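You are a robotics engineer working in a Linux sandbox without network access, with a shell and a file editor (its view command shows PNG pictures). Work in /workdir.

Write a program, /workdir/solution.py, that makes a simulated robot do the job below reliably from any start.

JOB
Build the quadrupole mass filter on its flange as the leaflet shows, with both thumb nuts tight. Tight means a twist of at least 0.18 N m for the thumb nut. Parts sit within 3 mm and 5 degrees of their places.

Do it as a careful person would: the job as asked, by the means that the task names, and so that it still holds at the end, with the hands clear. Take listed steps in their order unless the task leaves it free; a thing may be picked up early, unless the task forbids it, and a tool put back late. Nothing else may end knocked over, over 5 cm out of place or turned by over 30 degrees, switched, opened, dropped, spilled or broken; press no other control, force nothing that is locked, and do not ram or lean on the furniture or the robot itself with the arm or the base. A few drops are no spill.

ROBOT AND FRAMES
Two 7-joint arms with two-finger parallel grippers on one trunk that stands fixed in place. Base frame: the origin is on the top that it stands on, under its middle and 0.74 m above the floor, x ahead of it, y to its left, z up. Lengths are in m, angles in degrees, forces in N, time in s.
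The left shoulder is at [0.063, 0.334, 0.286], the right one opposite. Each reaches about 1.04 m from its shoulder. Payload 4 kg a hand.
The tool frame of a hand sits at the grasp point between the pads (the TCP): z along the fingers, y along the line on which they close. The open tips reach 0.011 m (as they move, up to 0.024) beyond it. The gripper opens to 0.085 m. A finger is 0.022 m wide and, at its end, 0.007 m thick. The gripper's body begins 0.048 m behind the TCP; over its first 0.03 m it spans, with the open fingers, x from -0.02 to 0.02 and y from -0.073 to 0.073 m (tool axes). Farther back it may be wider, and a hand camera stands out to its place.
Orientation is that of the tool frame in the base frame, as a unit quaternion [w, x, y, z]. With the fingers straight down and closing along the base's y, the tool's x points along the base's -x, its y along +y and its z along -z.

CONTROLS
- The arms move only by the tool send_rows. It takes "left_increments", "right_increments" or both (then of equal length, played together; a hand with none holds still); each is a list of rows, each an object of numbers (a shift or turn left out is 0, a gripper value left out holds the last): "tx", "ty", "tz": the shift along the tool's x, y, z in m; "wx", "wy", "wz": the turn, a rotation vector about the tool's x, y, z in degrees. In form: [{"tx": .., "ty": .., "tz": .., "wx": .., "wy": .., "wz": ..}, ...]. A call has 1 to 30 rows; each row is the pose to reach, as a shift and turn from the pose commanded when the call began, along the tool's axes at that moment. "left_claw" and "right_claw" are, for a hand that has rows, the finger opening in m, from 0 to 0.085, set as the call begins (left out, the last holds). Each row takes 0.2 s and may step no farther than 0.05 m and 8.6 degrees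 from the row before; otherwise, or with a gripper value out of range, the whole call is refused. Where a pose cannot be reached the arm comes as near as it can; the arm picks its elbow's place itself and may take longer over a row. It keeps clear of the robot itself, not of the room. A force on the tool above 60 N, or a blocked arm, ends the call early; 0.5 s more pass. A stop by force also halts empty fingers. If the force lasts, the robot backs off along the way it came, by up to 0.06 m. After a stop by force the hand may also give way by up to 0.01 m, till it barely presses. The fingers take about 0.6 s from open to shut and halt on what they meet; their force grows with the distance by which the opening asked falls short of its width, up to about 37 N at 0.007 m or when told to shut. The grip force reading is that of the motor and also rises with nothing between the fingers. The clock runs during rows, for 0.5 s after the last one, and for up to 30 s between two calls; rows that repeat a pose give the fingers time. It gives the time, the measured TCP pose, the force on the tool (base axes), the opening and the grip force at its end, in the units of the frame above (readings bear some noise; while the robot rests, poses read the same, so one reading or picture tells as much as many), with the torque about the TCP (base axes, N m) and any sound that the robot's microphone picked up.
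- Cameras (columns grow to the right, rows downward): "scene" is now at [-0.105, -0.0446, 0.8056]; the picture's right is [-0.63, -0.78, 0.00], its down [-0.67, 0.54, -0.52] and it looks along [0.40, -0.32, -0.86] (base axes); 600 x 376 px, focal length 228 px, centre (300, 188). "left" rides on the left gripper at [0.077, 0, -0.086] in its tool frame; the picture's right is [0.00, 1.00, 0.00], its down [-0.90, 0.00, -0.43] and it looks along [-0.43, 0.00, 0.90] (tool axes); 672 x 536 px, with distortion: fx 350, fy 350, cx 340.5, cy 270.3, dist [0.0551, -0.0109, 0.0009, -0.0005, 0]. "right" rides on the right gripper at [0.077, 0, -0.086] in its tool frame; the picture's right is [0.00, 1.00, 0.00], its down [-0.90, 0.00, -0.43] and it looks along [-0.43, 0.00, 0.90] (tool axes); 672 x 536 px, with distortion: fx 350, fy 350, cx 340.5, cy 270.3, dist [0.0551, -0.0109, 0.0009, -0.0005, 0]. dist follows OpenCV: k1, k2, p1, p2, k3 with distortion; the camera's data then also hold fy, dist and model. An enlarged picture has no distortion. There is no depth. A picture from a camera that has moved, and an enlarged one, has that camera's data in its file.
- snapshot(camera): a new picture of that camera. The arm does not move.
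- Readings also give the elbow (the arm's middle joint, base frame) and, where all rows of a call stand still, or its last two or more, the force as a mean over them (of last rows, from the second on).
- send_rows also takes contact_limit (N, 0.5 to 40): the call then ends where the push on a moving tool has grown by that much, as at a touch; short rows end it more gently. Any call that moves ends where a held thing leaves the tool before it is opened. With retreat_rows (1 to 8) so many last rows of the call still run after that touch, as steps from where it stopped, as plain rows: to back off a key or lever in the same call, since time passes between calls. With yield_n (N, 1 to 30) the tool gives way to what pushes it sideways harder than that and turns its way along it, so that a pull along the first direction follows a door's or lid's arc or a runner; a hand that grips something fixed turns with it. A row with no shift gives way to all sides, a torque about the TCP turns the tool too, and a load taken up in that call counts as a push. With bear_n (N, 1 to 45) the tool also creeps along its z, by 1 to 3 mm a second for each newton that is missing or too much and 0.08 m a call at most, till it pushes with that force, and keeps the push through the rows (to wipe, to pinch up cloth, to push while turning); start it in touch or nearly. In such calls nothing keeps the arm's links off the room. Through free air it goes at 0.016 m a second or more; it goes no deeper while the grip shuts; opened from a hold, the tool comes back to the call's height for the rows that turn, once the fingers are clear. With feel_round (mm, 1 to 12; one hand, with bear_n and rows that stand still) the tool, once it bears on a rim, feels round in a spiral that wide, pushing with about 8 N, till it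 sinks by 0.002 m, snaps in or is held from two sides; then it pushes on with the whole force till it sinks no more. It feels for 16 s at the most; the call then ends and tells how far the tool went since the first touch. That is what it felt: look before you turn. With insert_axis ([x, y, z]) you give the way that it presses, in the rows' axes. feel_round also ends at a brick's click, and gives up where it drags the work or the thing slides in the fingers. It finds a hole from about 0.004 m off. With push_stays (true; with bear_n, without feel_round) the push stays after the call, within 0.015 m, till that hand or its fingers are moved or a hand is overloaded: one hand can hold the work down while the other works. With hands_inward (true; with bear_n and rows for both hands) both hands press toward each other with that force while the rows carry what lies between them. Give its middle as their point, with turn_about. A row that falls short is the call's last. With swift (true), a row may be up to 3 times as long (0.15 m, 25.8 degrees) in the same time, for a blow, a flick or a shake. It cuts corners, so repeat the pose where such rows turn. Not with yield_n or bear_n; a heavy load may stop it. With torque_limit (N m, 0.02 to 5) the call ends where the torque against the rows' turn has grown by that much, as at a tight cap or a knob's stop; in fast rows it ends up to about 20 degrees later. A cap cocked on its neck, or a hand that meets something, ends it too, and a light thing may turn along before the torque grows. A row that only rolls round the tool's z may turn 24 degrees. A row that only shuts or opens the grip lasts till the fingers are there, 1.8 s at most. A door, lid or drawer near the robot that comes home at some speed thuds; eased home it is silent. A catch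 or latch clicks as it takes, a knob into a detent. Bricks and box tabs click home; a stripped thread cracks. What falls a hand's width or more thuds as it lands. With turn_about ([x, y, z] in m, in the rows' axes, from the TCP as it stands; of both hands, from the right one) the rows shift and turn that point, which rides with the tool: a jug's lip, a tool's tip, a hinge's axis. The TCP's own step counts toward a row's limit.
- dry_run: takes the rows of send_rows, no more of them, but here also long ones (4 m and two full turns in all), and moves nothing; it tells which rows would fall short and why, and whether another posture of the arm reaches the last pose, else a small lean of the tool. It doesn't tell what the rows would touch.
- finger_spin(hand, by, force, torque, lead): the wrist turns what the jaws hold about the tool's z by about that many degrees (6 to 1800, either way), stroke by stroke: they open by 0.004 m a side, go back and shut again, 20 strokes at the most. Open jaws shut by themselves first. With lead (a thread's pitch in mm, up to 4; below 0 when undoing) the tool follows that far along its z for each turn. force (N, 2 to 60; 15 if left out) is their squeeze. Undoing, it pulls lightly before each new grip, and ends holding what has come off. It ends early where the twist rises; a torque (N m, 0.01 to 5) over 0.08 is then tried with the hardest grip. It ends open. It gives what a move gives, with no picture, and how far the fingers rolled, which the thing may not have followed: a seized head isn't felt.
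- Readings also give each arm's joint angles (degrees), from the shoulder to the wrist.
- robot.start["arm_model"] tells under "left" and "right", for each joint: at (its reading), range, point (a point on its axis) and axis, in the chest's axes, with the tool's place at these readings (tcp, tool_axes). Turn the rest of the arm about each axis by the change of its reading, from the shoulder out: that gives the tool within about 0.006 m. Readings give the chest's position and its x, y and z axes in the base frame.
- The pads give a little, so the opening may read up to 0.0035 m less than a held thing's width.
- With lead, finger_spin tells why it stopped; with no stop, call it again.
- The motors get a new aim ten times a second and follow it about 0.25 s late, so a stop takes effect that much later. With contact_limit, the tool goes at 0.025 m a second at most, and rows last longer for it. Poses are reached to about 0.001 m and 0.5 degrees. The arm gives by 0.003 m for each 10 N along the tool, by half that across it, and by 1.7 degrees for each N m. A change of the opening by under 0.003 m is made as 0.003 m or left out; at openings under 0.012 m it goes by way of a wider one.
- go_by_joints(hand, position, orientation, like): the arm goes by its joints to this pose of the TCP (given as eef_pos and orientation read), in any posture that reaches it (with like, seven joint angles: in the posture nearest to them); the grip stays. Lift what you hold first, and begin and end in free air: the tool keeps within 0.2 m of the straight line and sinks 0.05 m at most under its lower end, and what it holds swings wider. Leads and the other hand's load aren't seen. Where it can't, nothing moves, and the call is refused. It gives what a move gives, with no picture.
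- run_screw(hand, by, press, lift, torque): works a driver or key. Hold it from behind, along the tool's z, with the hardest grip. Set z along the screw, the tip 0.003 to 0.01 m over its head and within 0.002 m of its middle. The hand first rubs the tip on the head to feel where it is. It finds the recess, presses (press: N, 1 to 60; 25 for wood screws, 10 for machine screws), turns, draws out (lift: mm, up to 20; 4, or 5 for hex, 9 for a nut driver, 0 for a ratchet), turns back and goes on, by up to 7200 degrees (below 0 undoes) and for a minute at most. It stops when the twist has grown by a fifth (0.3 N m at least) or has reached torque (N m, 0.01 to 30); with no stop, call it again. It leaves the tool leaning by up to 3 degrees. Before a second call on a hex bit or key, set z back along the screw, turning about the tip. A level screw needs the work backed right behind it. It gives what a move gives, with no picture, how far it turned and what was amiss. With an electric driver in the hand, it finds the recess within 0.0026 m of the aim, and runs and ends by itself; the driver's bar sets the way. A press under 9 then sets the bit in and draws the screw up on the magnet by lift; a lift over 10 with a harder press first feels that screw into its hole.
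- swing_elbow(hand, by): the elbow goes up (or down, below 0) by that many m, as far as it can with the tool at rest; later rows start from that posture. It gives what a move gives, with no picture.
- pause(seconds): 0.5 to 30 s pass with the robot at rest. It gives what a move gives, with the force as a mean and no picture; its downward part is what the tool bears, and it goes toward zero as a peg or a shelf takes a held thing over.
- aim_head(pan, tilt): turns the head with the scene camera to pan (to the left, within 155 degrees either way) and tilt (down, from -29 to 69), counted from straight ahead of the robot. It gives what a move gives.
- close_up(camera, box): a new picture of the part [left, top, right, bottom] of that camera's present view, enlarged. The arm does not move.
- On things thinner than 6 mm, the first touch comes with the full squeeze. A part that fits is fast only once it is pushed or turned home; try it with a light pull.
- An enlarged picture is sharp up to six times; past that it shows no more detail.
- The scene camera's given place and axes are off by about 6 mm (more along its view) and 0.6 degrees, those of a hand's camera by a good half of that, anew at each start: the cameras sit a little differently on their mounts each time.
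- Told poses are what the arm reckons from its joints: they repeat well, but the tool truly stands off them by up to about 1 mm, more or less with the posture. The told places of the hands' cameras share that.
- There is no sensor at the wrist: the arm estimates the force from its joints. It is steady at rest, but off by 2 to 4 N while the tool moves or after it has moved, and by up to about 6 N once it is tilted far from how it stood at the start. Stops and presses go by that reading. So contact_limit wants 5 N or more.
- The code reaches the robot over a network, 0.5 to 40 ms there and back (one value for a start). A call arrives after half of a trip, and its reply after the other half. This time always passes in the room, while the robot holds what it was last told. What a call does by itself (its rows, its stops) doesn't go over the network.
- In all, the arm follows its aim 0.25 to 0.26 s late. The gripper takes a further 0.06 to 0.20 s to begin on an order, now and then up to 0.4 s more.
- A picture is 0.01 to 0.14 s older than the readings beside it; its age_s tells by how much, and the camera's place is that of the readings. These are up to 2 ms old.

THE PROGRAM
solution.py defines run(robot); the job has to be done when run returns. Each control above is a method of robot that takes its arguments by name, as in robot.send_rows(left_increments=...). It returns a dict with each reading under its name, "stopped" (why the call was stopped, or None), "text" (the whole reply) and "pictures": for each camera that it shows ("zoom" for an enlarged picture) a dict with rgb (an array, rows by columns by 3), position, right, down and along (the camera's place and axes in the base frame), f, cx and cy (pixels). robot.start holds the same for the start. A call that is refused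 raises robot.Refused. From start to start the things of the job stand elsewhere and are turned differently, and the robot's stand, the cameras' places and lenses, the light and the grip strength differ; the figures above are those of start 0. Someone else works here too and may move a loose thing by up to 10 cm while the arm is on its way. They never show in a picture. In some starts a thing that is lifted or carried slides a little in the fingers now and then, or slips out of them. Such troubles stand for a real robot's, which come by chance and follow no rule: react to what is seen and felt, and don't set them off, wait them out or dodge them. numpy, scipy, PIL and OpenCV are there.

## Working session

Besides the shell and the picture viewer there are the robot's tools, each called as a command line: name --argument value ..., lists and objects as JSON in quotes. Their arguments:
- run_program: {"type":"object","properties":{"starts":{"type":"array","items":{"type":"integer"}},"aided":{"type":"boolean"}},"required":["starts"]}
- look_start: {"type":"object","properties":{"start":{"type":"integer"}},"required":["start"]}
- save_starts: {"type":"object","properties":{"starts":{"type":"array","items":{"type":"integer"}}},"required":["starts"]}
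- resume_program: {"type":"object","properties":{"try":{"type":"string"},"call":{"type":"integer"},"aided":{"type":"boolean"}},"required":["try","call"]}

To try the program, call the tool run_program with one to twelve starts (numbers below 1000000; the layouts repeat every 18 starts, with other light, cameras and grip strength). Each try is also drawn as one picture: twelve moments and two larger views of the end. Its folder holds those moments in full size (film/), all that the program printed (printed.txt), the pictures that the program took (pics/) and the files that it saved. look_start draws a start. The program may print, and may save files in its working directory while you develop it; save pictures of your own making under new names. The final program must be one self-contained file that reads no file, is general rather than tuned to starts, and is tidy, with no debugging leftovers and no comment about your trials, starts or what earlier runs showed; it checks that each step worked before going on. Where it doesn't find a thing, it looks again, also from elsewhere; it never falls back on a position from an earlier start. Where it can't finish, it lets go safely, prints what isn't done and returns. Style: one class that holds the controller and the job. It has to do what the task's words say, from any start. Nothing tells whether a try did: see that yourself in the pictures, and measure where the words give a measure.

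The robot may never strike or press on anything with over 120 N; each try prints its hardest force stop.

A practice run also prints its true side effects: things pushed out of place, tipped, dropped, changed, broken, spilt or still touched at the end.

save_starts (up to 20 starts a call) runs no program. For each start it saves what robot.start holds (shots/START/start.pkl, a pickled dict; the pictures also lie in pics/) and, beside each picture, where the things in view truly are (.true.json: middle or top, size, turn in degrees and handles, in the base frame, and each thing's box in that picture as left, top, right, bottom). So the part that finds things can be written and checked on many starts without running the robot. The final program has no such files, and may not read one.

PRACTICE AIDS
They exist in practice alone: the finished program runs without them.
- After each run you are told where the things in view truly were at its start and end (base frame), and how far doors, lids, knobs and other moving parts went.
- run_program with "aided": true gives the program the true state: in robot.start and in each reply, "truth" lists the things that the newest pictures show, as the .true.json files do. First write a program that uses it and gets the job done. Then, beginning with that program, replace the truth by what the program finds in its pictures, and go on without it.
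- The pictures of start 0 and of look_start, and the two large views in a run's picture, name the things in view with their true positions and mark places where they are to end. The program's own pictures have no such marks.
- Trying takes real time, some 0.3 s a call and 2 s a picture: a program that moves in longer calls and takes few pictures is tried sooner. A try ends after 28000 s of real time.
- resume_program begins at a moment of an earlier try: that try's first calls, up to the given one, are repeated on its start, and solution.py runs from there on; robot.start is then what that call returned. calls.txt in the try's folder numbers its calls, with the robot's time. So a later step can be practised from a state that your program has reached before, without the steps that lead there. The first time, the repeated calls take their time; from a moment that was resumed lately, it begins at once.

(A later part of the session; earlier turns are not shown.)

```bash
cd /workdir; cat dev/p0_head.py dev/p0_init.py dev/p1_vision.py
```

```text
"""Builds the quadrupole mass filter on its flange, as its leaflet shows.

Every thing is found by fitting a model of its edges to the pictures. Poses are 4 x 4 matrices in the
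base frame. A thing's own frame lies in the middle of its underside, z up, x along its length.
"""
from contextlib import suppress
from heapq import heappop, heappush
from itertools import count, product
from types import SimpleNamespace

import cv2
import numpy as np
from numpy.linalg import inv, norm
from scipy.linalg import block_diag
from scipy.optimize import least_squares
from scipy.spatial.transform import Rotation

MM = 0.001
UP = np.array([0.0, 0.0, 1.0])
SHOULDER = {"left": np.array([0.063, 0.334, 0.286]), "right": np.array([0.063, -0.334, 0.286])}
OTHER = {"left": "right", "right": "left"}
UPPER_ARM, FOREARM, HAND_LENGTH = 0.421, 0.314, 0.310
WHITE = 130.0  # the least grey level of the table top in a well exposed picture


def turn(axis, degrees):
    return Rotation.from_euler(axis, degrees, degrees=True).as_matrix()


def rotation(vector):
    return Rotation.from_rotvec(vector).as_matrix()


def rotation_vector(axes):
    return Rotation.from_matrix(axes).as_rotvec()


def frame(place=(0, 0, 0), axes=np.eye(3)):
    pose = np.eye(4)
    pose[:3, :3], pose[:3, 3] = axes, place
    return pose


def shifted(pose, by):
    return frame(pose[:3, 3] + by, pose[:3, :3])


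def carry(pose, points):
    return np.asarray(points) @ pose[:3, :3].T + pose[:3, 3]


def distance(a, b):
    return norm(a[:3, 3] - b[:3, 3])


def alike(a, b, within):
    """Whether two poses lie so near each other, and are turned by less than 4 degrees."""
    return distance(a, b) < within and norm(rotation_vector(a[:3, :3].T @ b[:3, :3])) < np.radians(4)


def unit(vectors):
    return vectors / np.maximum(norm(vectors, axis=-1, keepdims=True), 1e-12)


def azimuth(vector):
    return np.degrees(np.arctan2(vector[1], vector[0]))


def angle(a, b):
    return np.degrees(np.arccos(np.clip(unit(a) @ unit(b), -1, 1)))


def wrap(degrees):
    return (degrees + 180) % 360 - 180


def swing(a, b):
    """The shortest turn from one direction to another, as a rotation vector."""
    return unit(np.cross(a, b)) * np.radians(angle(a, b))


def down(yaw, lean=0):
    """Tool axes with the fingers down and the wrist leaning toward the yaw."""
    return turn("z", yaw) @ turn("y", lean) @ np.diag([-1.0, 1.0, -1.0])


def fingertip(opening):
    """How far the fingers reach beyond the TCP."""
    return np.sqrt(0.05715 ** 2 - (opening / 2 - 0.0052) ** 2) - 0.0328


# An edge model has one row for each sample, in mm: point, direction, the normals of the two faces
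# that meet there, and the radius by which the edge is rounded.
def samples(points, direction, face_a, face_b, radius=0.0):
    columns = [np.broadcast_to(np.asarray(c, float), np.shape(points)) for c in (points, direction, face_a, face_b)]
    return np.column_stack(columns + [np.full(len(points), radius)])


def circle(radius, z, x=0, y=0, up=1, outer=False, rounding=0.0):
    a = np.linspace(0, 2 * np.pi, int(np.clip(4 * radius, 14, 64)), endpoint=False)
    out = np.column_stack([np.cos(a), np.sin(a), 0 * a])
    return samples(out * radius + (x, y, z), np.cross(UP, out), up * UP, out if outer else up * UP, rounding)


def line(a, b, face_a, face_b, radius=0.0):
    a, b = np.array(a, float), np.array(b, float)
    number = int(np.clip(norm(b - a) / 2.5, 2, 28))
    return samples(a + np.outer((np.arange(number) + 0.5) / number, b - a), unit(b - a), face_a, face_b, radius)


def shaft(radius, low, high, x=0):
    return np.vstack([line((x, 0, low), (x, 0, high), 0, 0, side * radius) for side in (-1, 1)])


def block(length, width, low, high, x=0, y=0):
    rows = []
    for sign, (z, up) in product((-1, 1), ((low, -UP), (high, UP))):
        across, along = y + sign * width / 2, x + sign * length / 2
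        rows.append(line((x - length / 2, across, z), (x + length / 2, across, z), up, (0, sign, 0)))
        rows.append(line((along, y - width / 2, z), (along, y + width / 2, z), up, (sign, 0, 0)))
    return np.vstack(rows)


def plate(height, centre_face=None, rod_faces=()):
    rows = [block(92, 40, 0, height), circle(2.5, 0, up=-1)]
    rows.append(circle(2.5, height) if centre_face is None else centre_face)
    for up in (-1, 1):
        rows += [circle(3.6, height * (up > 0), x, up=up) for x in (-34, 34)]
        rows += [circle(6.35, height * (up > 0), x, y, up) for x, y in product((-8, 8), repeat=2) if up in rod_faces]
    return np.vstack(rows)


def tube(height):
    ends = [circle(r, height * (up > 0), up=up) for up in (-1, 1) for r in (4.0, 6.6)]
    rims = [circle(6.6, z, up=up, outer=True, rounding=0.4) for z, up in ((0.4, -1), (height - 0.4, 1))]
    return np.vstack(ends + rims + [shaft(7, 1, height - 1)])


BOLT_HOLES = [(52 * np.cos(a), 52 * np.sin(a)) for a in np.radians(np.arange(22.5, 360, 45))]
PANEL = [(-210, -96, 0), (210, -96, 0), (210, 57, 265), (-210, 57, 265)]
EDGES = {
    "flange": np.vstack([circle(3.15, 16, x, y) for x, y in BOLT_HOLES] + [circle(59, 16)]),
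    "studs": np.vstack([shaft(3, 30, 150, x) for x in (-34, 34)] + [circle(2, 153, x) for x in (-34, 34)]),
    "leaflet": np.vstack([line(a, b, UP, UP) for a, b in zip(PANEL, PANEL[1:] + PANEL[:1])]),
    "pole board": np.vstack([block(184, 152, 0, 8), block(160, 24, 8, 38, y=56)]),
    "lens board": np.vstack([block(224, 140, 0, 8)] + [block(6, 34, 8, 16, x) for x in (-82, -38, 38, 82)]),
    "entrance lens": plate(3),
    "white collar": plate(16, rod_faces=(1,)),
    "pink collar": plate(12, rod_faces=(-1, 1)),
    "exit lens": plate(3, np.vstack([circle(8, 7, outer=True), circle(4, 7)])),
    "sleeve": tube(64),
    "spacer": tube(15),
    "rod": np.vstack([shaft(6, 3, 97), circle(4, 0, up=-1), circle(4, 100),
                      circle(6, 2.4, up=-1, outer=True, rounding=0.01), circle(6, 97.6, outer=True, rounding=0.01)]),
    "rod outline": np.vstack([shaft(6, 3, 97)] + [circle(4, z, up=up, outer=True, rounding=0.01)
                                                  for z, up in ((0, -1), (100, 1))]),
    "nut": np.vstack([circle(12.4, 15, up=-1, outer=True), circle(12.8, 14.2, outer=True, rounding=0.01),
                      circle(12.8, 5, up=-1, outer=True), circle(3.85, 15), shaft(12.8, 5, 14),
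                      circle(3.85, 0, up=-1), circle(6.6, 0, up=-1), shaft(7, 0, 5)]),
}
FLANGE = np.vstack([EDGES["flange"], EDGES["studs"]])


# A solid is a box whose upright edges may be rounded: middle, axes, half sizes and that radius.
def solid(low, high, length=0, width=0, radius=0, x=0, y=0):
    sizes = np.array([length / 2, width / 2, (high - low) / 2, radius])
    return np.r_[x * MM, y * MM, (low + high) / 2 * MM, np.eye(3).ravel(), sizes * MM]


def placed(solids, pose):
    solids = np.reshape(solids, (-1, 16))
    axes = solids[:, 3:12].reshape(-1, 3, 3) @ pose[:3, :3].T
    return np.column_stack([carry(pose, solids[:, :3]), axes.reshape(-1, 9), solids[:, 12:]])


def box_sizes(solids):
    return solids[..., 12:15] + solids[..., 15:] * (1, 1, 0)


def corners(one):
    return one[:3] + (np.array(list(product((-1, 1), repeat=3))) * box_sizes(one)) @ one[3:12].reshape(3, 3)


def flipped(kind, pose):
    return pose @ frame(PARTS[kind].height * UP, turn("x", 180))


def middle_of(kind, pose):
    return carry(pose, PARTS[kind].height / 2 * UP)


def outline(kind, pose):
    return np.vstack([corners(one) for one in placed(SOLIDS[kind], pose)])


def gaps(poses, own, others):
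    """For each pose, how near the solids that ride on it come to each of the others; up to 30 mm."""
    moved = np.array([placed(own, pose) for pose in poses])
    apart = others[:, :3] - moved[:, :, None, :3]
    sizes = norm(box_sizes(own), axis=1)[:, None] + norm(box_sizes(others), axis=1)
    result = np.full(apart.shape[:3], 30 * MM)
    near = np.nonzero(norm(apart, axis=3) - sizes < 30 * MM)
    a, b, apart = moved[near[:2]], others[near[2]], apart[near][:, :, None]
    axes_a, axes_b = a[:, 3:12].reshape(-1, 3, 3), b[:, 3:12].reshape(-1, 3, 3)
    nearest = np.clip((axes_a @ apart)[..., 0], -box_sizes(a), box_sizes(a))
    radial = (apart[..., 0] - np.einsum("ki,kij->kj", nearest, axes_a))[:, None]
    radial = radial @ axes_b[:, :2].transpose(0, 2, 1) @ axes_b[:, :2]
    crossed = np.cross(axes_a[:, :, None], axes_b[:, None]).reshape(-1, 9, 3)
    ways = unit(np.hstack([axes_a, axes_b, crossed, radial]) + 1e-9)
    gap = np.abs(ways @ apart)[..., 0]
    for one, axes in ((a, axes_a), (b, axes_b)):
        local = np.abs(ways @ axes.transpose(0, 2, 1))
        gap -= (local @ one[:, 12:15, None])[..., 0] + norm(local[..., :2], axis=2) * one[:, 15:]
    result[near] = np.minimum(gap.max(1), 30 * MM)
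    return result.min(1)


def hand_solids(width, opening):
    """The space that a hand takes while its fingers move between two openings; the fingers come first."""
    tip, inner, outer = fingertip(width) / MM, width / 2 / MM, opening / 2 / MM
    links = ((tip - 38, tip, 22, 7.5), (tip - 55, tip - 20, 28, 20), (-80, tip - 38, 40, 32))
    fingers = [solid(low, high, length, outer + thick - inner, y=side * (outer + thick + inner) / 2)
               for (low, high, length, thick), side in product(links, (-1, 1))]
    body = [solid(-80, -48, 40, 80), solid(-350, -80, radius=46), solid(-130, -76, 82, 50, x=62)]
    knuckle = frame(np.array([0, 56 + outer / 7, -64 - outer / 2]) * MM, turn("x", 39 - 1.08 * outer))
    outer_links = [placed(solid(-7, 54, 28, 14), frame(axes=turn("z", side)) @ knuckle) for side in (0, 180)]
    return np.vstack(fingers + body + outer_links)


NOTHING = np.zeros((0, 16))
TABLE = solid(-100, 0, 4000, 4000)
SOLIDS = {
    "flange": [solid(0, 16, radius=59)] + [solid(16, high, radius=radius, x=x)
                                           for x in (-34, 34) for high, radius in ((24, 7), (153, 3))],
    "leaflet": placed(solid(0, 320, 440, 30), frame((0, -0.09, 0), turn("x", -30))),
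    "pole board": [solid(0, 8, 184, 152), solid(8, 38, 160, 24, y=56)] + [solid(8, 20, radius=3, x=x)
                                                                          for x in (-66, -22, 22, 66)],
    "lens board": [solid(0, 8, 224, 140)] + [solid(8, 16, 6, 124, x=x) for x in (-82, -38, 38, 82)],
    "entrance lens": [solid(0, 3, 92, 40)],
    "white collar": [solid(0, 16, 92, 40)],
    "pink collar": [solid(0, 12, 92, 40)],
    "exit lens": [solid(0, 3, 92, 40), solid(3, 7, radius=8)],
    "sleeve": [solid(0, 64, radius=7)],
    "spacer": [solid(0, 15, radius=7)],
    "rod": [solid(0, 100, radius=6)],
    "nut": [solid(0, 15, radius=12.8)],
}


def part(board, height, width, either_way, depths, red_green, red_blue, brightness=(0, 9)):
    """A part's measures, how deep the fingers may take it, and the ranges of its colour's log ratios."""
    return SimpleNamespace(board=board, height=height * MM, width=width * MM, depths=np.array(depths) * MM,
                           round=width < 40, long=height > 40, either_way=either_way,
                           colour=np.array([red_green, red_blue, brightness]))


PARTS = {
    "entrance lens": part("lens board", 3, 40, True, (7, 4.5, 2.3, 0), (-0.12, 0.1), (-0.35, 0.22)),
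    "white collar": part("lens board", 16, 40, False, (11, 8, 5), (-0.1, 0.09), (-0.2, 0.22), (0.85, 9)),
    "pink collar": part("lens board", 12, 40, True, (10, 7, 4.5), (0.08, 0.4), (0.03, 0.5)),
    "exit lens": part("lens board", 3, 40, False, (7, 4.5, 2.3, 0, -2), (-0.05, 0.5), (0.45, 3)),
    "sleeve": part("pole board", 64, 14, True, (14, 20, 28, 3), (-0.15, 0.09), (-0.35, 0.2)),
    "spacer": part("pole board", 15, 14, True, (11, 8), (0.02, 0.26), (0.18, 0.65)),
    "rod": part("pole board", 100, 12, True, (9, 13, 21, 32, 44, 3), (-0.05, 0.5), (0.6, 3)),
    "nut": part("pole board", 15, 25, False, (10, 7.5, 5), (-0.25, 0.2), (-0.4, 0.25), (0, 0.56)),
}


def step(kind, x, y, z, latest, entry=153):
    """Where a part sits on the flange, the height from which it may be let go, and where it first meets a guide."""
    return SimpleNamespace(kind=kind, seat=np.array([x, y, z]) * MM, latest=latest * MM, entry=entry * MM)


STEPS = [
    step("entrance lens", 0, 0, 24, 68),
    step("white collar", 0, 0, 27, 71),
    *(step("sleeve", x, 0, 43, 79) for x in (-34, 34)),
    step("pink collar", 0, 0, 107, 126),
    *(step("rod", x, y, 31, 67, entry=119) for x, y in ((-8, 8), (8, -8), (8, 8), (-8, -8))),
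    *(step("spacer", x, 0, 119, 129) for x in (-34, 34)),
    step("exit lens", 0, 0, 134, 146),
    *(step("nut", x, 0, 137, 143) for x in (-34, 34)),
]
FLANGE_VIEWS = [(90, 22, 60), (-90, 22, -60), (0, 22, 0), (180, 22, 0), (45, 22, 0), (-135, 22, 0)]
STUD_STEP = 135 * MM  # below it the studs are a little thicker
THREAD_START = 143.3 * MM  # a nut slides down to here before it has to be turned
TIGHT = 0.18  # N m


class Builder:
    """Controls the robot and does the job. A setback is raised as a RuntimeError."""

    def __init__(self, robot):
        self.robot, self.now = robot, robot.start
        self.setbacks = RuntimeError, ValueError, cv2.error, robot.Refused
        self.dice = np.random.default_rng(0)
        self.aim = {hand: self.tool(hand) for hand in SHOULDER}
        shots = robot.start["pictures"]
        self.mounts = {camera: np.eye(4) for camera in shots}
        self.gains = {camera: WHITE / float(np.clip(np.percentile(shot["rgb"], 70), 15, WHITE))
                      for camera, shot in shots.items()}
        self.lenses = {hand: self.prepared(hand, shots[hand]) for hand in SHOULDER}
        for hand, lens in self.lenses.items():
            lens.pose = inv(self.aim[hand]) @ lens.pose
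        self.parked = set()
        self.flange, self.boards, self.leaflet = np.eye(4), {}, NOTHING
        self.leads = {"lens board": [], "pole board": []}  # where the head's camera suggests each board
        self.loose, self.seated, self.held = [], [], None
        self.released = []  # where parts have left the fingers in the present step
        self.missed = []  # poses of the tool in which it has failed to take a part since it last held one
        self.astray = {}  # for kinds of part that have left their board: where one was last known to be

    # ---- Finding things in pictures ----

    @staticmethod
    def project(picture, points):
        local = (points - picture.pose[:3, 3]) @ picture.pose[:3, :3]
        return local[..., :2] / np.maximum(local[..., 2:], 0.01) * picture.f + picture.centre

    @staticmethod
    def margins(picture, at):
        """How far these pixels lie within the part of a picture that can be used."""
        column, row = np.moveaxis(np.clip(at + 0.5, 0, np.array(picture.margin.shape[::-1]) - 1).astype(int), -1, 0)
        return picture.margin[row, column]

    @staticmethod
    def visible_edges(edges, pose, eye):
        """The points and directions of those edges of a thing that face the eye."""
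        points, along, face_a, face_b = edges[:, 0:3] * MM, edges[:, 3:6], edges[:, 6:9], edges[:, 9:12]
        radius = edges[:, 12:] * MM
        sight = carry(inv(pose), eye) - points
        front_a, front_b = np.sum(face_a * sight, 1) >= 0, np.sum(face_b * sight, 1) > 0
        side = unit(np.cross(along, sight))
        side[np.sum(side * (face_a + face_b), 1) < 0] *= -1
        shown = np.where(radius[:, 0] == 0, front_a | front_b, front_a ^ front_b)
        return carry(pose, (points + radius * side)[shown]), along[shown] @ pose[:3, :3].T

    @staticmethod
    def in_sight(points, eye, solids):
        """Which points no solid hides from the eye."""
        axes, sizes = solids[:, 3:12].reshape(-1, 3, 3), box_sizes(solids)[:, None] - 0.3 * MM
        begin = (points - solids[:, None, :3]) @ axes.transpose(0, 2, 1)
        way = (eye - points) @ axes.transpose(0, 2, 1) + 1e-12
        enter, leave = np.sort([(-sizes - begin) / way, (sizes - begin) / way], axis=0)
        return ~np.any(np.maximum(enter.max(2), 0.003) < np.minimum(leave.min(2), 1), axis=0)

    def uncovered(self, edges, pose, picture, solids):
        return edges[self.in_sight(carry(pose, edges[:, :3] * MM), picture.pose[:3, 3], solids)]

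    @staticmethod
    def edge_field(image):
        """For each pixel the edge's direction, at its double angle, with a length of up to 1 for its strength."""
        smooth = cv2.GaussianBlur(image, (0, 0), 1.0)
        gx, gy = cv2.Sobel(smooth, -1, 1, 0, scale=1 / 8), cv2.Sobel(smooth, -1, 0, 1, scale=1 / 8)
        field = np.dstack([np.mean(gx * gx - gy * gy, 2), np.mean(2 * gx * gy, 2)])
        strength = norm(field, axis=2, keepdims=True)
        return field / (strength + 0.02 * np.sqrt(strength) + 1e-5)

    @staticmethod
    def double_angle(directions):
        x, y = np.moveaxis(unit(directions), -1, 0)
        return np.stack([y * y - x * x, -2 * x * y], axis=-1)

    def top_view(self, pictures, middle, reach, pixel):
        """The edge field of the level plane through a point, as seen from straight above."""
        steps = np.arange(-int(reach / pixel), int(reach / pixel) + 1) * pixel
        places = np.dstack(np.meshgrid(steps, steps, 0.0)) + middle
        field, weight = np.zeros(places.shape[:2] + (2,), np.float32), np.zeros(places.shape[:2])
        for picture in pictures:
            at = self.project(picture, places).astype(np.float32)
            blur = 0.4 * pixel * picture.f / norm(picture.pose[:3, 3] - middle)
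            flat = cv2.remap(cv2.GaussianBlur(picture.log, (0, 0), blur), at, None, cv2.INTER_LINEAR,
                             borderMode=cv2.BORDER_REPLICATE)
            margin = self.margins(picture, at)
            better = margin > np.maximum(weight, 3)
            field[better], weight[better] = self.edge_field(flat)[better], margin[better]
        return field, places

    def search(self, pictures, edges, rest, middle, reach, most, level, pixel, yaws, band=4.5 * MM):
        """The likeliest poses of a thing that rests as given, by those of its edges that lie near a level."""
        field, places = self.top_view(pictures, np.r_[middle[:2], level], reach, pixel)
        best, best_yaw = np.zeros(field.shape[:2]), np.zeros(field.shape[:2])
        for yaw in yaws:
            points, along = self.visible_edges(edges, frame(axes=turn("z", yaw)) @ rest, 10 * UP)
            near = np.abs(points[:, 2] - level) < band
            cells = np.round(points[near, :2] / pixel).astype(int)
            half = np.abs(cells).max()
            kernel = np.zeros((2 * half + 1, 2 * half + 1, 2), np.float32)
            np.add.at(kernel, (cells[:, 1] + half, cells[:, 0] + half), self.double_angle(along[near, :2]) / near.sum())
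            score = sum(cv2.filter2D(field[..., i], -1, kernel[..., i], borderType=cv2.BORDER_CONSTANT) for i in (0, 1))
            best_yaw[score > best] = yaw
            best = np.maximum(best, score)
        peaks = np.argwhere((best == cv2.dilate(best, np.ones((7, 7)))) & (best > 0.15))
        peaks = sorted(map(tuple, peaks), key=lambda p: -best[p])[:most]
        return [frame(places[p] * (1, 1, 0), turn("z", best_yaw[p])) @ rest for p in peaks]

    @staticmethod
    def nudged(pose, pivot, by):
        """The pose after a shift and a turn about the pivot."""
        turned = rotation(by[3:])
        return frame(pivot + by[:3] + turned @ (pose[:3, 3] - pivot), turned @ pose[:3, :3])

    def agreement(self, picture, points, wanted, shrink=1):
        """How well the edges of a picture, shrunk by a factor, run as wanted at each set of points."""
        if shrink not in picture.fields:
            small = cv2.resize(picture.log, None, fx=1 / shrink, fy=1 / shrink, interpolation=cv2.INTER_AREA)
            picture.fields[shrink] = np.pad(self.edge_field(small), ((1, 1), (1, 1), (0, 0)))
        field, at = picture.fields[shrink], ((self.project(picture, points) + 0.5) / shrink + 1).astype(int)
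        found = field[at[..., 1].clip(0, field.shape[0] - 1), at[..., 0].clip(0, field.shape[1] - 1)]
        return np.sum(found * wanted, 2).mean(1)

    def rough_fits(self, views, pose, pivot, spread):
        """A few nudges within the spread that lay the model roughly on the edges of each view."""
        probes = []
        for picture, edges in views:
            points, along = self.visible_edges(edges, pose, picture.pose[:3, 3])
            if len(points) < 12:
                return []
            points, along = points[::len(points) // 120 + 1], along[::len(points) // 120 + 1]
            wanted = self.double_angle(self.project(picture, points + along * MM) - self.project(picture, points))
            probes.append((picture, points - pivot, wanted, norm(pivot - picture.pose[:3, 3]) / picture.f))
        nudges, width = np.zeros((1, 6)), 1.0
        for grain, keep in 2 * [(1.0 * MM, 24)] + 2 * [(0.6 * MM, 12)] + 2 * [(0.35 * MM, 4)]:
            fresh = nudges[self.dice.integers(len(nudges), size=900)] + width * self.dice.normal(size=(900, 6))
            nudges = np.vstack([nudges, fresh])
            moves = nudges @ spread.T
            turns, places = rotation(-moves[:, 3:]), pivot + moves[:, None, :3]
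            scores = [self.agreement(picture, arms @ turns + places, wanted, int(max(1, round(grain / pixel))))
                      for picture, arms, wanted, pixel in probes]
            nudges = nudges[np.argsort(0.004 * np.sum(nudges ** 2, 1) - np.mean(scores, 0))[:keep]]
            width *= 0.6
        return nudges

    def edge_offsets(self, picture, edges, pose, reach):
        """For the model's points in view: how far off the nearest clear edge lies, and in which direction."""
        points, along = self.visible_edges(edges, pose, picture.pose[:3, 3])
        at = self.project(picture, points)
        inside = self.margins(picture, at) > 3
        if inside.sum() < 12:
            return None
        points, along, at = points[inside], along[inside], at[inside]
        tangent = unit(self.project(picture, points + along * MM) - at)
        normal = tangent[:, ::-1] * (1, -1)
        pixel = ((points - picture.pose[:3, 3]) @ picture.pose[:3, 2]) / picture.f
        span = max(reach / pixel.mean(), 1.2)
        steps = np.arange(-int(4 * span) - 1, int(4 * span) + 2) / 2
        probes = (at[:, None] + normal[:, None] * steps[:, None]).astype(np.float32)
        gx, gy = (cv2.remap(g, probes, None, cv2.INTER_LINEAR) for g in picture.gradient)
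        across, aslant = (norm(gx * d[:, None, :1] + gy * d[:, None, 1:], axis=2) for d in (normal, tangent))
        before, here, after = across[:, :-2], across[:, 1:-1], across[:, 2:]
        peak = (here >= before) & (here > after) & (here > 2 * aslant[:, 1:-1]) & (here > picture.grain)
        merit = peak * here / (here + 3 * picture.grain) * np.exp(-0.5 * (steps[1:-1] / span) ** 2)
        pick = np.arange(len(at)), merit.argmax(1)
        bend = np.maximum(2 * here[pick] - before[pick] - after[pick], 1e-9)
        offset = (steps[1:-1][pick[1]] + 0.25 * (after[pick] - before[pick]) / bend) * pixel
        sideways = np.cross(along, unit(points - picture.pose[:3, 3]))
        sideways *= np.sign(np.sum((sideways @ picture.pose[:3, :2]) * normal, 1))[:, None]
        scale = max(reach / 2, 0.6 * pixel.mean())
        met = (merit[pick] > 0) * np.exp(-0.5 * (offset / (1.5 * scale)) ** 2)
        return SimpleNamespace(points=points, sideways=unit(sideways), offset=offset,
                               weight=(merit[pick] > 0) / (scale ** 2 + offset ** 2) / 9,
                               support=met.mean() * min(1.0, inside.mean() / 0.7), clarity=np.mean(met * merit[pick]),
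                               evidence=(met - 0.35) @ norm(sideways, axis=1))

    def fit(self, pictures, edges, pose, shift, twist, axes=(np.eye(3), np.eye(3)), pivot=None, screens=NOTHING):
        """Fits a model to pictures, near a pose that may be off by so many mm and degrees along the given axes.

        Gives the pose; as support, the least share of the model's edges that a picture shows there; and as evidence,
        how far those that show outweigh those that do not. Edges behind the screens are left out. Each further
        camera may stand a little off its told place.
        """
        views = [(picture, self.uncovered(edges, pose, picture, screens)) for picture in pictures]
        best = SimpleNamespace(pose=pose, support=0.0, merit=-1.0, evidence=0.0)
        if min(len(shown) for _, shown in views) < 20:
            return best
        pivot = carry(pose, views[0][1][:, :3].mean(0) * MM) if pivot is None else pivot
        spread = block_diag(*axes) * np.r_[np.multiply(shift, MM), np.radians(twist)]
        spreads = [np.hstack([spread, np.kron(which[1:], 0.6 * MM * np.eye(6, 3))]) for which in np.eye(len(views))]
        for nudge in self.rough_fits(views, pose, pivot, spread):
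            nudge = np.r_[nudge, np.zeros(3 * len(views) - 3)]
            for reach in np.array([0.9, 0.6, 0.45, 0.3, 0.2, 0.2, 0.2]) * MM:
                seen = [self.edge_offsets(*view, self.nudged(pose, pivot, own @ nudge), reach)
                        for view, own in zip(views, spreads)]
                if not all(seen):
                    break
                stiffness, pull = np.eye(len(nudge)), -nudge
                for one, own in zip(seen, spreads):
                    arms = one.points - pivot - own[:3] @ nudge
                    slope = np.hstack([one.sideways, np.cross(arms, one.sideways)]) @ own
                    stiffness += slope.T * one.weight @ slope
                    pull += slope.T * one.weight @ one.offset
                nudge = nudge + np.linalg.solve(stiffness, pull)
            else:
                merit = np.mean([one.support + 0.3 * one.clarity for one in seen]) - 0.004 * nudge @ nudge
                if merit > best.merit:
                    best = SimpleNamespace(pose=self.nudged(pose, pivot, spreads[0] @ nudge), merit=merit,
                                           support=min(one.support for one in seen),
                                           evidence=sum(one.evidence for one in seen))
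        return best

    @staticmethod
    def with_edges(picture, log):
        """The picture with the edges of an image of its log brightness."""
        smooth = cv2.GaussianBlur(log, (0, 0), 1.0)
        gradient = [cv2.Sobel(smooth, -1, *order, scale=1 / 8) for order in ((1, 0), (0, 1))]
        grain = max(0.004, 2.5 * float(np.median(norm(gradient[0], axis=2))))
        return SimpleNamespace(**{**vars(picture), "log": log, "gradient": gradient, "grain": grain, "fields": {}})

    def prepared(self, camera, shot, hidden=()):
        """A picture with what the fits need; hidden lists the solids that block its view.

        That of a dim camera is smoothed and brightened, its shadows most.
        """
        axes = Rotation.from_matrix(np.column_stack([shot["right"], shot["down"], shot["along"]])).as_matrix()
        gain = self.gains[camera]
        rgb = cv2.GaussianBlur(np.asarray(shot["rgb"], np.float32), (0, 0), gain / 4)
        rgb = WHITE * (gain * rgb / WHITE) ** gain ** -0.38
        picture = SimpleNamespace(rgb=rgb, f=shot["f"], centre=np.array([shot["cx"], shot["cy"]]) - 0.5,
                                  pose=frame(shot["position"], axes) @ self.mounts[camera],
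                                  white=np.percentile(rgb, 70))
        clear = np.pad(np.ones(np.subtract(rgb.shape[:2], 2), np.uint8), 1)
        for one in hidden:
            cv2.fillConvexPoly(clear, cv2.convexHull(self.project(picture, corners(one)).astype(np.int32)), 0)
        picture.margin = cv2.distanceTransform(clear, cv2.DIST_L2, 3)
        return self.with_edges(picture, np.log(rgb + 30))

    def golden(self, picture):
        """The picture with only the outlines of what is golden, without gleams and shadows."""
        gold = cv2.GaussianBlur(picture.log[..., 0] - picture.log[..., 2], (0, 0), 0.7)
        gold = np.clip(gold - np.percentile(gold, 60), 0.1, 0.5)
        gleam = int(4 * MM * picture.f / picture.pose[2, 3]) | 1
        gold = cv2.morphologyEx(gold, cv2.MORPH_CLOSE, np.ones((gleam, gleam)))
        return self.with_edges(picture, np.dstack([gold] * 3))

    @staticmethod
    def solve_mount(sightings, flange):
        """The camera's true place on its mount, and the flange's pose, from several views of the flange."""
        def poses(x):
            return frame(x[:3], rotation(x[3:6])), frame(flange[:3, 3] + x[6:9], rotation(x[9:]) @ flange[:3, :3])

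        def misfit(x):
            mount, pose = poses(x)
            errors = [inv(pose) @ camera @ mount @ seen for camera, seen in sightings]
            rows = [np.r_[e[:3, 3] / (0.3 * MM), rotation_vector(e[:3, :3]) / 0.0007] for e in errors]
            return np.concatenate(rows + [x[:3] / (5 * MM), x[3:6] / 0.01, [pose[2, 3] / MM], x[9:11] / 0.002])

        solved = least_squares(misfit, np.zeros(12), x_scale=MM, loss="soft_l1", f_scale=2)
        return *poses(solved.x), np.abs(solved.fun[:6 * len(sightings)]).max()
```

```bash
cd /workdir; cat dev/p2_motion.py; sed -n 1,200p dev/p3_look.py
```

```text
    # ---- Moving ----

    def tool(self, hand):
        w, x, y, z = self.now[hand + "_orientation"]
        return frame(self.now[hand + "_eef_pos"], Rotation.from_quat([x, y, z, w]).as_matrix())

    def rows(self, hand, poses):
        moves = [inv(self.aim[hand]) @ pose for pose in poses]
        numbers = [np.r_[move[:3, 3], np.degrees(rotation_vector(move[:3, :3]))].tolist() for move in moves]
        return {hand + "_increments": [dict(zip(("tx", "ty", "tz", "wx", "wy", "wz"), row)) for row in numbers]}

    def play(self, hand, poses, opening=None, **options):
        """Runs through the poses and tells whether the hand got to the last."""
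        if opening is not None:
            options[hand + "_claw"] = float(opening)
        for first in range(0, len(poses), 20):
            chunk = poses[first:first + 20]
            self.now = self.robot.send_rows(**self.rows(hand, chunk), **options)
            asked, reached = chunk[-1], self.tool(hand)
            error = inv(asked) @ reached
            off, askew = norm(error[:3, 3]), rotation_vector(error[:3, :3])
            missed = bool(self.now["stopped"]) or off > 4 * MM or norm(askew) > 0.05
            drift = frame(0.4 * error[:3, 3], rotation(0.4 * askew))
            self.aim[hand] = reached if missed or off > 1.5 * MM else asked @ drift
            self.check_hold(hand)
            if missed:
                return False
        return True

    def let_go(self):
        """Opens the fingers on the held part, and gives the place where it left them."""
        held, self.held = self.held, None
        self.released.append(middle_of(held.kind, self.tool(held.hand) @ held.pose))
        self.move(held.hand, self.aim[held.hand], opening=PARTS[held.kind].width + 7 * MM)
        return self.released[-1]

    def check_hold(self, hand):
        """If the held part is gone, the fingers open at once, lest they catch on something."""
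        if self.held and self.now[hand + "_gripper_width"] < PARTS[self.held.kind].width - 4.5 * MM:
            kind = self.held.kind
            self.astray[kind] = self.let_go()
            raise RuntimeError(f"the {kind} slipped out of the fingers")

    @staticmethod
    def roll(hand, pose):
        """About how far the last joint stands from its middle."""
        upright = rotation(swing(pose[:3, 2], -UP)) @ pose[:3, :3]
        return wrap(azimuth(SHOULDER[hand] - carry(pose, -HAND_LENGTH * UP)) - azimuth(-upright[:, 0]))

    def strain(self, hand, pose):
        """A cost that grows toward the arm's limits and is infinite beyond them."""
        wrist = carry(pose, -HAND_LENGTH * UP)
        span, out = norm(wrist - SHOULDER[hand]), unit(wrist - SHOULDER[hand])
        roll = abs(self.roll(hand, pose))
        if not 0.255 < span < 0.728 or roll > 140:
            return np.inf
        along = (span ** 2 + FOREARM ** 2 - UPPER_ARM ** 2) / (2 * span)
        forearm = along * out - np.sqrt(FOREARM ** 2 - along ** 2) * unit(UP - out * out[2])
        bend = angle(forearm, pose[:3, 2])
        from_other = min(norm((carry(pose, -back * UP) - SHOULDER[OTHER[hand]])[:2]) for back in (0.05, 0.15, 0.3))
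        if bend > 114 or from_other < 0.1:
            return np.inf
        excess = np.array([(span - 0.67) * 25, (0.3 - span) * 15, (bend - 100) / 15, (0.14 - from_other) * 50])
        return np.maximum(excess, 0).sum() + 0.4 * (roll / 140) ** 2

    def line(self, hand, start, goal, step):
        """Poses from one to another, rolled the way that keeps the last joint in its range."""
        tip = swing(start[:3, 2], goal[:3, 2])
        twist = azimuth(((rotation(tip) @ start[:3, :3]).T @ goal[:3, :3])[:, 0])
        twist += 360 * round((self.roll(hand, goal) - self.roll(hand, start) - twist) / 360)
        degrees = np.degrees(norm(tip)) + abs(twist)
        number = int(max(distance(start, goal) / step, degrees / min(8, 600 * step))) + 1
        return [frame(start[:3, 3] + f * (goal[:3, 3] - start[:3, 3]),
                      rotation(f * tip) @ start[:3, :3] @ turn("z", f * twist))
                for f in np.arange(1, number + 1) / number]

    def path(self, hand, stops, step):
        legs = zip([self.aim[hand]] + stops, stops)
        return [pose for start, goal in legs if not np.allclose(start, goal)
                for pose in self.line(hand, start, goal, step) + [goal]] or stops[-1:]

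    def move(self, hand, goal, step=0.02, **options):
        return self.play(hand, self.path(hand, [goal], step), **options)

    def in_reach(self, hand, stops):
        poses = self.path(hand, stops, 0.05)
        poses = poses[::-(len(poses) // 28 + 1)][::-1]
        return "every row is in reach" in self.robot.dry_run(**self.rows(hand, poses))

    def route(self, hand, goal, then=()):
        """The stops of a way to the goal that keeps clear of all known things, or None."""
        start, opening = self.aim[hand], self.now[hand + "_gripper_width"]
        own, others = hand_solids(opening, opening), self.obstacles()
        if self.held:
            own = np.vstack([own, placed(SOLIDS[self.held.kind], self.held.pose)])
        at_ends = gaps([start, goal], own, others)

        def clear(stops):
            poses = self.path(hand, stops, 0.01)
            from_ends = np.array([[norm((pose - end)[:2, 3]) for end in (start, goal)] for pose in poses])
            wanted = np.minimum((at_ends + 0.25 * np.maximum(from_ends - 0.02, 0)[..., None]).min(1), 0.02)
            return np.all(gaps(poses, own, others) > wanted - 2 * MM)

        def via(pose, aside, level):
            away = unit((pose[:3, 3] - SHOULDER[OTHER[hand]]) * (1, 1, 0) + (0.1, 0, 0))
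            return shifted(pose, aside * away + UP * max(0, level - pose[2, 3]))

        top = max(start[2, 3], goal[2, 3])
        for leave, arrive in ((0, 0), (0.1, 0), (0, 0.1)):
            for level in (0, top, top + 0.04, top + 0.09, top + 0.15):
                stops = [via(start, leave, 0), via(start, leave, level),
                         via(goal, arrive, level), via(goal, arrive, 0), goal]
                if clear(stops):
                    if self.in_reach(hand, stops + list(then)):
                        return stops
                    break
        return None

    def travel(self, hand, goal, then=(), opening=None):
        """Goes to the goal if there is a way, and if the poses that are to follow are in reach."""
        self.park(OTHER[hand])
        stops = self.route(hand, goal, then)
        if stops is None:
            return False
        self.parked.discard(hand)
        self.play(hand, self.path(hand, stops, 0.045), opening)
        if self.now["stopped"] or not alike(self.tool(hand), goal, 10 * MM):
            raise RuntimeError(f"the {hand} arm was held up on its way")
        return True

    def unwind(self, hand):
        """Rolls the free hand back from the end of its last joint's range."""
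        model = self.robot.start["arm_model"][hand]
        way = np.sign(np.dot(model["axis"][6], np.array(model["tool_axes"])[:, 2]))
        joint = way * self.now[hand + "_joint angles"][6]
        back = np.arange(8, abs(joint) - 82, 8) * -np.sign(joint)
        self.play(hand, [self.aim[hand] @ frame(axes=turn("z", degrees)) for degrees in back])

    def park(self, hand):
        """Takes an arm up and out of the way, with its elbow up."""
        if hand in self.parked:
            return
        place = np.array([0.3, 0.2, 0.36] if hand == "left" else [0.42, -0.55, 0.36])
        goal = frame(place, down(azimuth(SHOULDER[hand] - place)))
        self.move(hand, shifted(self.aim[hand], UP * max(0, 0.26 - self.aim[hand][2, 3])), 0.045)
        self.unwind(hand)
        if min(self.now[hand + "_joint angles"][1::2]) < 0 or not self.move(hand, goal, 0.045):
            orientation = np.roll(Rotation.from_matrix(goal[:3, :3]).as_quat(), 1).tolist()
            self.now = self.robot.go_by_joints(hand=hand, position=place.tolist(), orientation=orientation,
                                               like=[0, 20, 0, 90, 0, 75, 0])
            self.aim[hand] = self.tool(hand)
        if distance(self.tool(hand), goal) > 0.05:
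            raise RuntimeError(f"the {hand} arm did not get out of the way")
        self.parked.add(hand)

    # ---- Looking ----

    def seated_solids(self, flange):
        return np.vstack([NOTHING] + [placed(SOLIDS[s.kind], flange @ frame(s.seat)) for s in self.seated])

    def fixtures(self):
        """The solids of the flange with its parts, and of the boards."""
        return np.vstack([placed(SOLIDS["flange"], self.flange), self.seated_solids(self.flange)]
                         + [placed(SOLIDS[name], pose) for name, pose in self.boards.items()])

    def obstacles(self, without=None):
        loose = [placed(SOLIDS[one.kind], one.pose) for one in self.loose if one is not without]
        return np.vstack([TABLE, self.leaflet, self.fixtures()] + loose)

    def look(self, hand, points, margin, hidden=NOTHING):
        """An enlarged picture from a hand's camera that shows some points, with a margin round them."""
        tool, lens, opening = self.tool(hand), self.lenses[hand], self.now[hand + "_gripper_width"]
        view = SimpleNamespace(pose=tool @ lens.pose @ self.mounts[hand], f=lens.f, centre=lens.centre)
        points, size = np.reshape(points, (-1, 3)), np.array(lens.rgb.shape[1::-1])
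        at = self.project(view, points)
        reach = np.ptp(at, axis=0) / 2 + margin * lens.f / carry(inv(view.pose), points)[:, 2].mean()
        reach = size * np.clip(max(reach / size), 0.085, 0.5)
        middle = np.clip((at.min(0) + at.max(0)) / 2, reach, size - reach)
        box = np.r_[middle - reach, middle + reach].astype(int).tolist()
        shot = self.robot.close_up(camera=hand, box=box)["pictures"]["zoom"]
        fingers = placed(hand_solids(opening, opening)[:7], tool)
        return self.prepared(hand, shot, np.vstack([fingers, hidden]))

    def watch(self, point, away, views, hands=SHOULDER, worth=None):
        """Brings a camera before a point and gives its hand, or None.

        Each view is a bearing from the arm's side, a tilt from the vertical and a roll. The best comes first,
        unless a function tells the worth of each place for the camera.
        """
        options = []
        for hand, (rank, (bearing, tilt, roll)) in product(hands, enumerate(views)):
            toward = azimuth(SHOULDER[hand] - point)
            sight = turn("z", toward + bearing) @ turn("y", tilt) @ turn("z", -bearing)
            eye, axes = point + away * sight[:, 2], sight @ down(-roll, 10)
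            goal = frame(eye - axes @ self.lenses[hand].pose[:3, 3], axes)
            cost = self.strain(hand, goal) + 0.8 * (hand in self.parked) + (-worth(eye) if worth else 0.3 * rank)
            options.append((cost, hand, goal))
        for cost, hand, goal in sorted(options, key=lambda option: option[0]):
            clear = gaps([goal], hand_solids(0, 0.06), self.obstacles()).min() > 5 * MM
            if cost < np.inf and clear and self.travel(hand, goal):
                return hand
        return None

    def head_view(self):
        return self.prepared("scene", self.robot.snapshot(camera="scene")["pictures"]["scene"])

    def overview(self):
        """Enlarged pictures of the table from the head."""
        view, pictures = self.head_view(), []
        size = np.array(view.rgb.shape[1::-1])
        for x, y in product((0.08, 0.42, 0.76), (-0.34, 0.0)):
            at = self.project(view, np.array(list(product((x - 0.18, x + 0.18), (y - 0.18, y + 0.18), [0]))))
            low, high = np.clip([at.min(0), at.max(0)], 0, size).astype(int).tolist()
            if min(np.subtract(high, low)) > 20:
                shot = self.robot.close_up(camera="scene", box=low + high)["pictures"]["zoom"]
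                pictures.append(self.prepared("scene", shot))
        return pictures

    def find_leaflet(self):
        """Finds the leaflet where it stands before the robot, for the hands to keep clear of it."""
        self.robot.aim_head(pan=0, tilt=42)
        picture = self.head_view()
        places, guesses = np.mgrid[0.3:1.0:0.008, -0.15:0.3:0.008, 0:1].reshape(3, -1, 1).transpose(1, 2, 0), []
        for yaw in range(-40, 41, 2):
            points, along = self.visible_edges(EDGES["leaflet"][::2], frame(axes=turn("z", yaw)), 10 * UP)
            ways = self.project(picture, places + points + along * MM) - self.project(picture, places + points)
            score = self.agreement(picture, places + points, self.double_angle(ways))
            guesses.append((score.max(), frame(places[score.argmax(), 0], turn("z", yaw))))
        fits = [self.fit([picture], EDGES["leaflet"], guess, (5, 5, 3), (0.4, 0.4, 1))
                for _, guess in sorted(guesses, key=lambda guess: -guess[0])[:6]]
        best = max(fits, key=lambda fit: fit.merit)
        if best.support > 0.4:
            self.leaflet = placed(SOLIDS["leaflet"], best.pose)

    def spot(self, pictures, name, middle, reach, most):
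        """Fits of the flange's face or of a board, the best first."""
        level, pixel, yaws = (16, 1.5, range(0, 45, 5)) if name == "flange" else (8, 3, range(-180, 180, 3))
        fits = []
        for guess in self.search(pictures, EDGES[name], np.eye(4), middle, reach, most, level * MM, pixel * MM, yaws):
            picture = min(pictures, key=lambda p: norm(self.project(p, guess[:3, 3]) - np.array(p.rgb.shape[1::-1]) / 2))
            fits.append(self.fit([picture], EDGES[name], guess, (2, 2, 2), (0.3, 0.3, 2)))
        return sorted(fits, key=lambda fit: -fit.merit)

    def fit_flange(self, picture, guess, with_parts=False, slack=1):
        """Fits what shows of the flange and its studs and, if asked, of the parts on it."""
        groups = [FLANGE] + [EDGES[s.kind] + np.r_[s.seat / MM, np.zeros(10)] for s in self.seated if with_parts]
        level = frame(guess[:3, 3] * (1, 1, 0), turn("z", azimuth(guess[:3, 0])))
        return self.fit([picture], np.vstack(groups), level, (1.5, 1.5, 0.4 * slack), (0.07 * slack, 0.07 * slack, 1.5),
                        screens=self.seated_solids(level))

    def find_flange(self, picture, slack=1):
        """Finds the flange and the way its studs lie, anywhere in a picture."""
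        fits = []
        for face in self.spot([picture], "flange", self.flange[:3, 3], 0.2, 3)[:1]:
            for degrees in range(0, 360, 45):
                fit = self.fit_flange(picture, face.pose @ frame(axes=turn("z", degrees)), True, slack)
                fit.merit -= 0.0002 * angle(fit.pose[:3, 0], self.flange[:3, 0])
                fits.append(fit)
        best = max(fits, key=lambda fit: fit.merit, default=None)
        if best and best.support > 0.45:
            self.flange = best.pose
            return True
        return False

    def measure_flange(self, hand):
        """Renews the flange's pose; False if it has to be looked at again."""
        hidden = placed(SOLIDS[self.held.kind], self.tool(hand) @ self.held.pose) if self.held else NOTHING
        points = carry(self.flange, FLANGE[:, :3] * MM)
        fit = self.fit_flange(self.look(hand, points, 8 * MM, hidden), self.flange)
        if fit.support > 0.5:
            self.flange = fit.pose
            return True
        self.find_flange(self.look(hand, points, 0.12, hidden))
        return False

    def calibrate(self, hand):
        """Learns how a hand's camera sits on its mount, from views of the flange."""
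        sightings = []
        for bearing, roll in ((180, 0), (90, 100), (0, 0), (-90, -100), (135, -50), (-135, 50)):
            middle = carry(self.flange, 0.02 * UP)
            if len(sightings) == 4 or not self.watch(middle, 0.29, [(bearing, t, roll) for t in (20, 12, 4, -4)], [hand]):
                continue
            if not sightings and not self.find_flange(self.look(hand, middle, 0.12), slack=10):
                return False
            picture = self.look(hand, carry(self.flange, FLANGE[:, :3] * MM), 12 * MM)
            fit = self.fit_flange(picture, self.flange, slack=10)
            fit = self.fit([picture], FLANGE, fit.pose, (1.5, 1.5, 4), (0.7, 0.7, 1.5))
            if fit.support > 0.55:
                sightings.append((picture.pose, inv(picture.pose) @ fit.pose))
        if len(sightings) < 3:
            return False
        mount, flange, misfit = self.solve_mount(sightings, self.flange)
        if misfit < 10:
            self.mounts[hand], self.flange = self.mounts[hand] @ mount, flange
        return misfit < 10

    def has_colour(self, picture, kind, pose):
        model = PARTS[kind]
        pose = flipped(kind, pose) if pose[2, 2] < 0 else pose
        if not model.round:
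            points = np.array(list(product((-0.04, -0.022, 0.022, 0.04), (-0.013, 0.013), [model.height])))
        elif pose[2, 2] > 0.7:
            points = circle({"rod": 3, "nut": 9}.get(kind, 5.3), model.height / MM)[:, :3] * MM
        else:
            across = np.linspace(-0.2, 0.2, 4) * model.width
            points = np.array(list(product(across, across, np.linspace(0.1, 0.9, 9) * model.height)))
        at = self.project(picture, carry(pose, points))[None].astype(np.float32)
        shown = self.margins(picture, at) > 1
        if shown.mean() < 0.3:
            return False
        red, green, blue = np.median(cv2.remap(picture.rgb, at, None, cv2.INTER_LINEAR)[shown], axis=0) + 5.0
        colour = np.log(red / green), np.log(red / blue), max(red, green, blue) / picture.white
        return np.all((model.colour[:, 0] < colour) & (colour < model.colour[:, 1]))

    def drop(self, kind, pose):
        """How far a part is above the nearest of the tops under its middle or, if it leans, under its lower end."""
        model, middle, fixtures = PARTS[kind], middle_of(kind, pose), self.fixtures()
        steep = abs(pose[2, 2])
        foot = middle - pose[:3, 2] * np.sign(pose[2, 2]) * model.height / 2 * (steep > 0.06)
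        under = gaps([frame(foot * (1, 1, 0))], solid(0, 200)[None], fixtures)[0] < 0
        tops = list(fixtures[under, 2] + fixtures[under, 14]) or [0.0]
        lowest = middle[2] - (model.height * steep + model.width * norm(pose[:2, 2]) * (steep < 0.99)) / 2
        return min((lowest - top for top in tops), key=abs)

    def grounded(self, picture, kind, pose, within):
        """A part slid along the line of sight onto the top that is under it, if that is near enough."""
        drop, sight = self.drop(kind, pose), middle_of(kind, pose) - picture.pose[:3, 3]
        return shifted(pose, -sight * drop / sight[2]) if -4 * within < drop < within else pose

    def rests(self, kind, place):
        """How a part may rest near a place: its pose over the origin, and how to search for it so."""
        model = PARTS[kind]
        floors, half = [8 * MM if model.round else 14 * MM], model.width / 2
        if kind in self.astray and norm((place - self.flange[:3, 3])[:2]) < 0.15:
            floors += [s.seat[2] + PARTS[s.kind].height for s in self.seated if not PARTS[s.kind].round][-1:]
        for floor in floors:
            pixel, yaws = (0.7 * MM, [0]) if model.round else (1.5 * MM, range(0, 180, 5))
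            yield frame(floor * UP), dict(level=floor + model.height, pixel=pixel, yaws=yaws)
            if kind in self.astray and model.round:
                yaws = range(0, 180, 4) if model.either_way else range(0, 360, 8)
                yield (frame((model.height / 2, 0, floor + half), turn("y", -90)),
                       dict(level=floor + 1.5 * half, band=0.6 * half, pixel=half / 9, yaws=yaws))

    def suited(self, picture, kind, pose):
        """The picture as it best shows a part in about that pose, with the model that goes with it.

        For a part that may lie anywhere, the edges of all that is fixed are struck out.
        """
        picture = SimpleNamespace(**vars(picture), model=EDGES[kind])
        if kind in self.astray:
            things = [(FLANGE, self.flange)] + [(EDGES[name], place) for name, place in self.boards.items()]
            things += [(EDGES[s.kind], self.flange @ frame(s.seat)) for s in self.seated]
            clear = (picture.margin > 0).astype(np.uint8)
            for edges, place in things:
```

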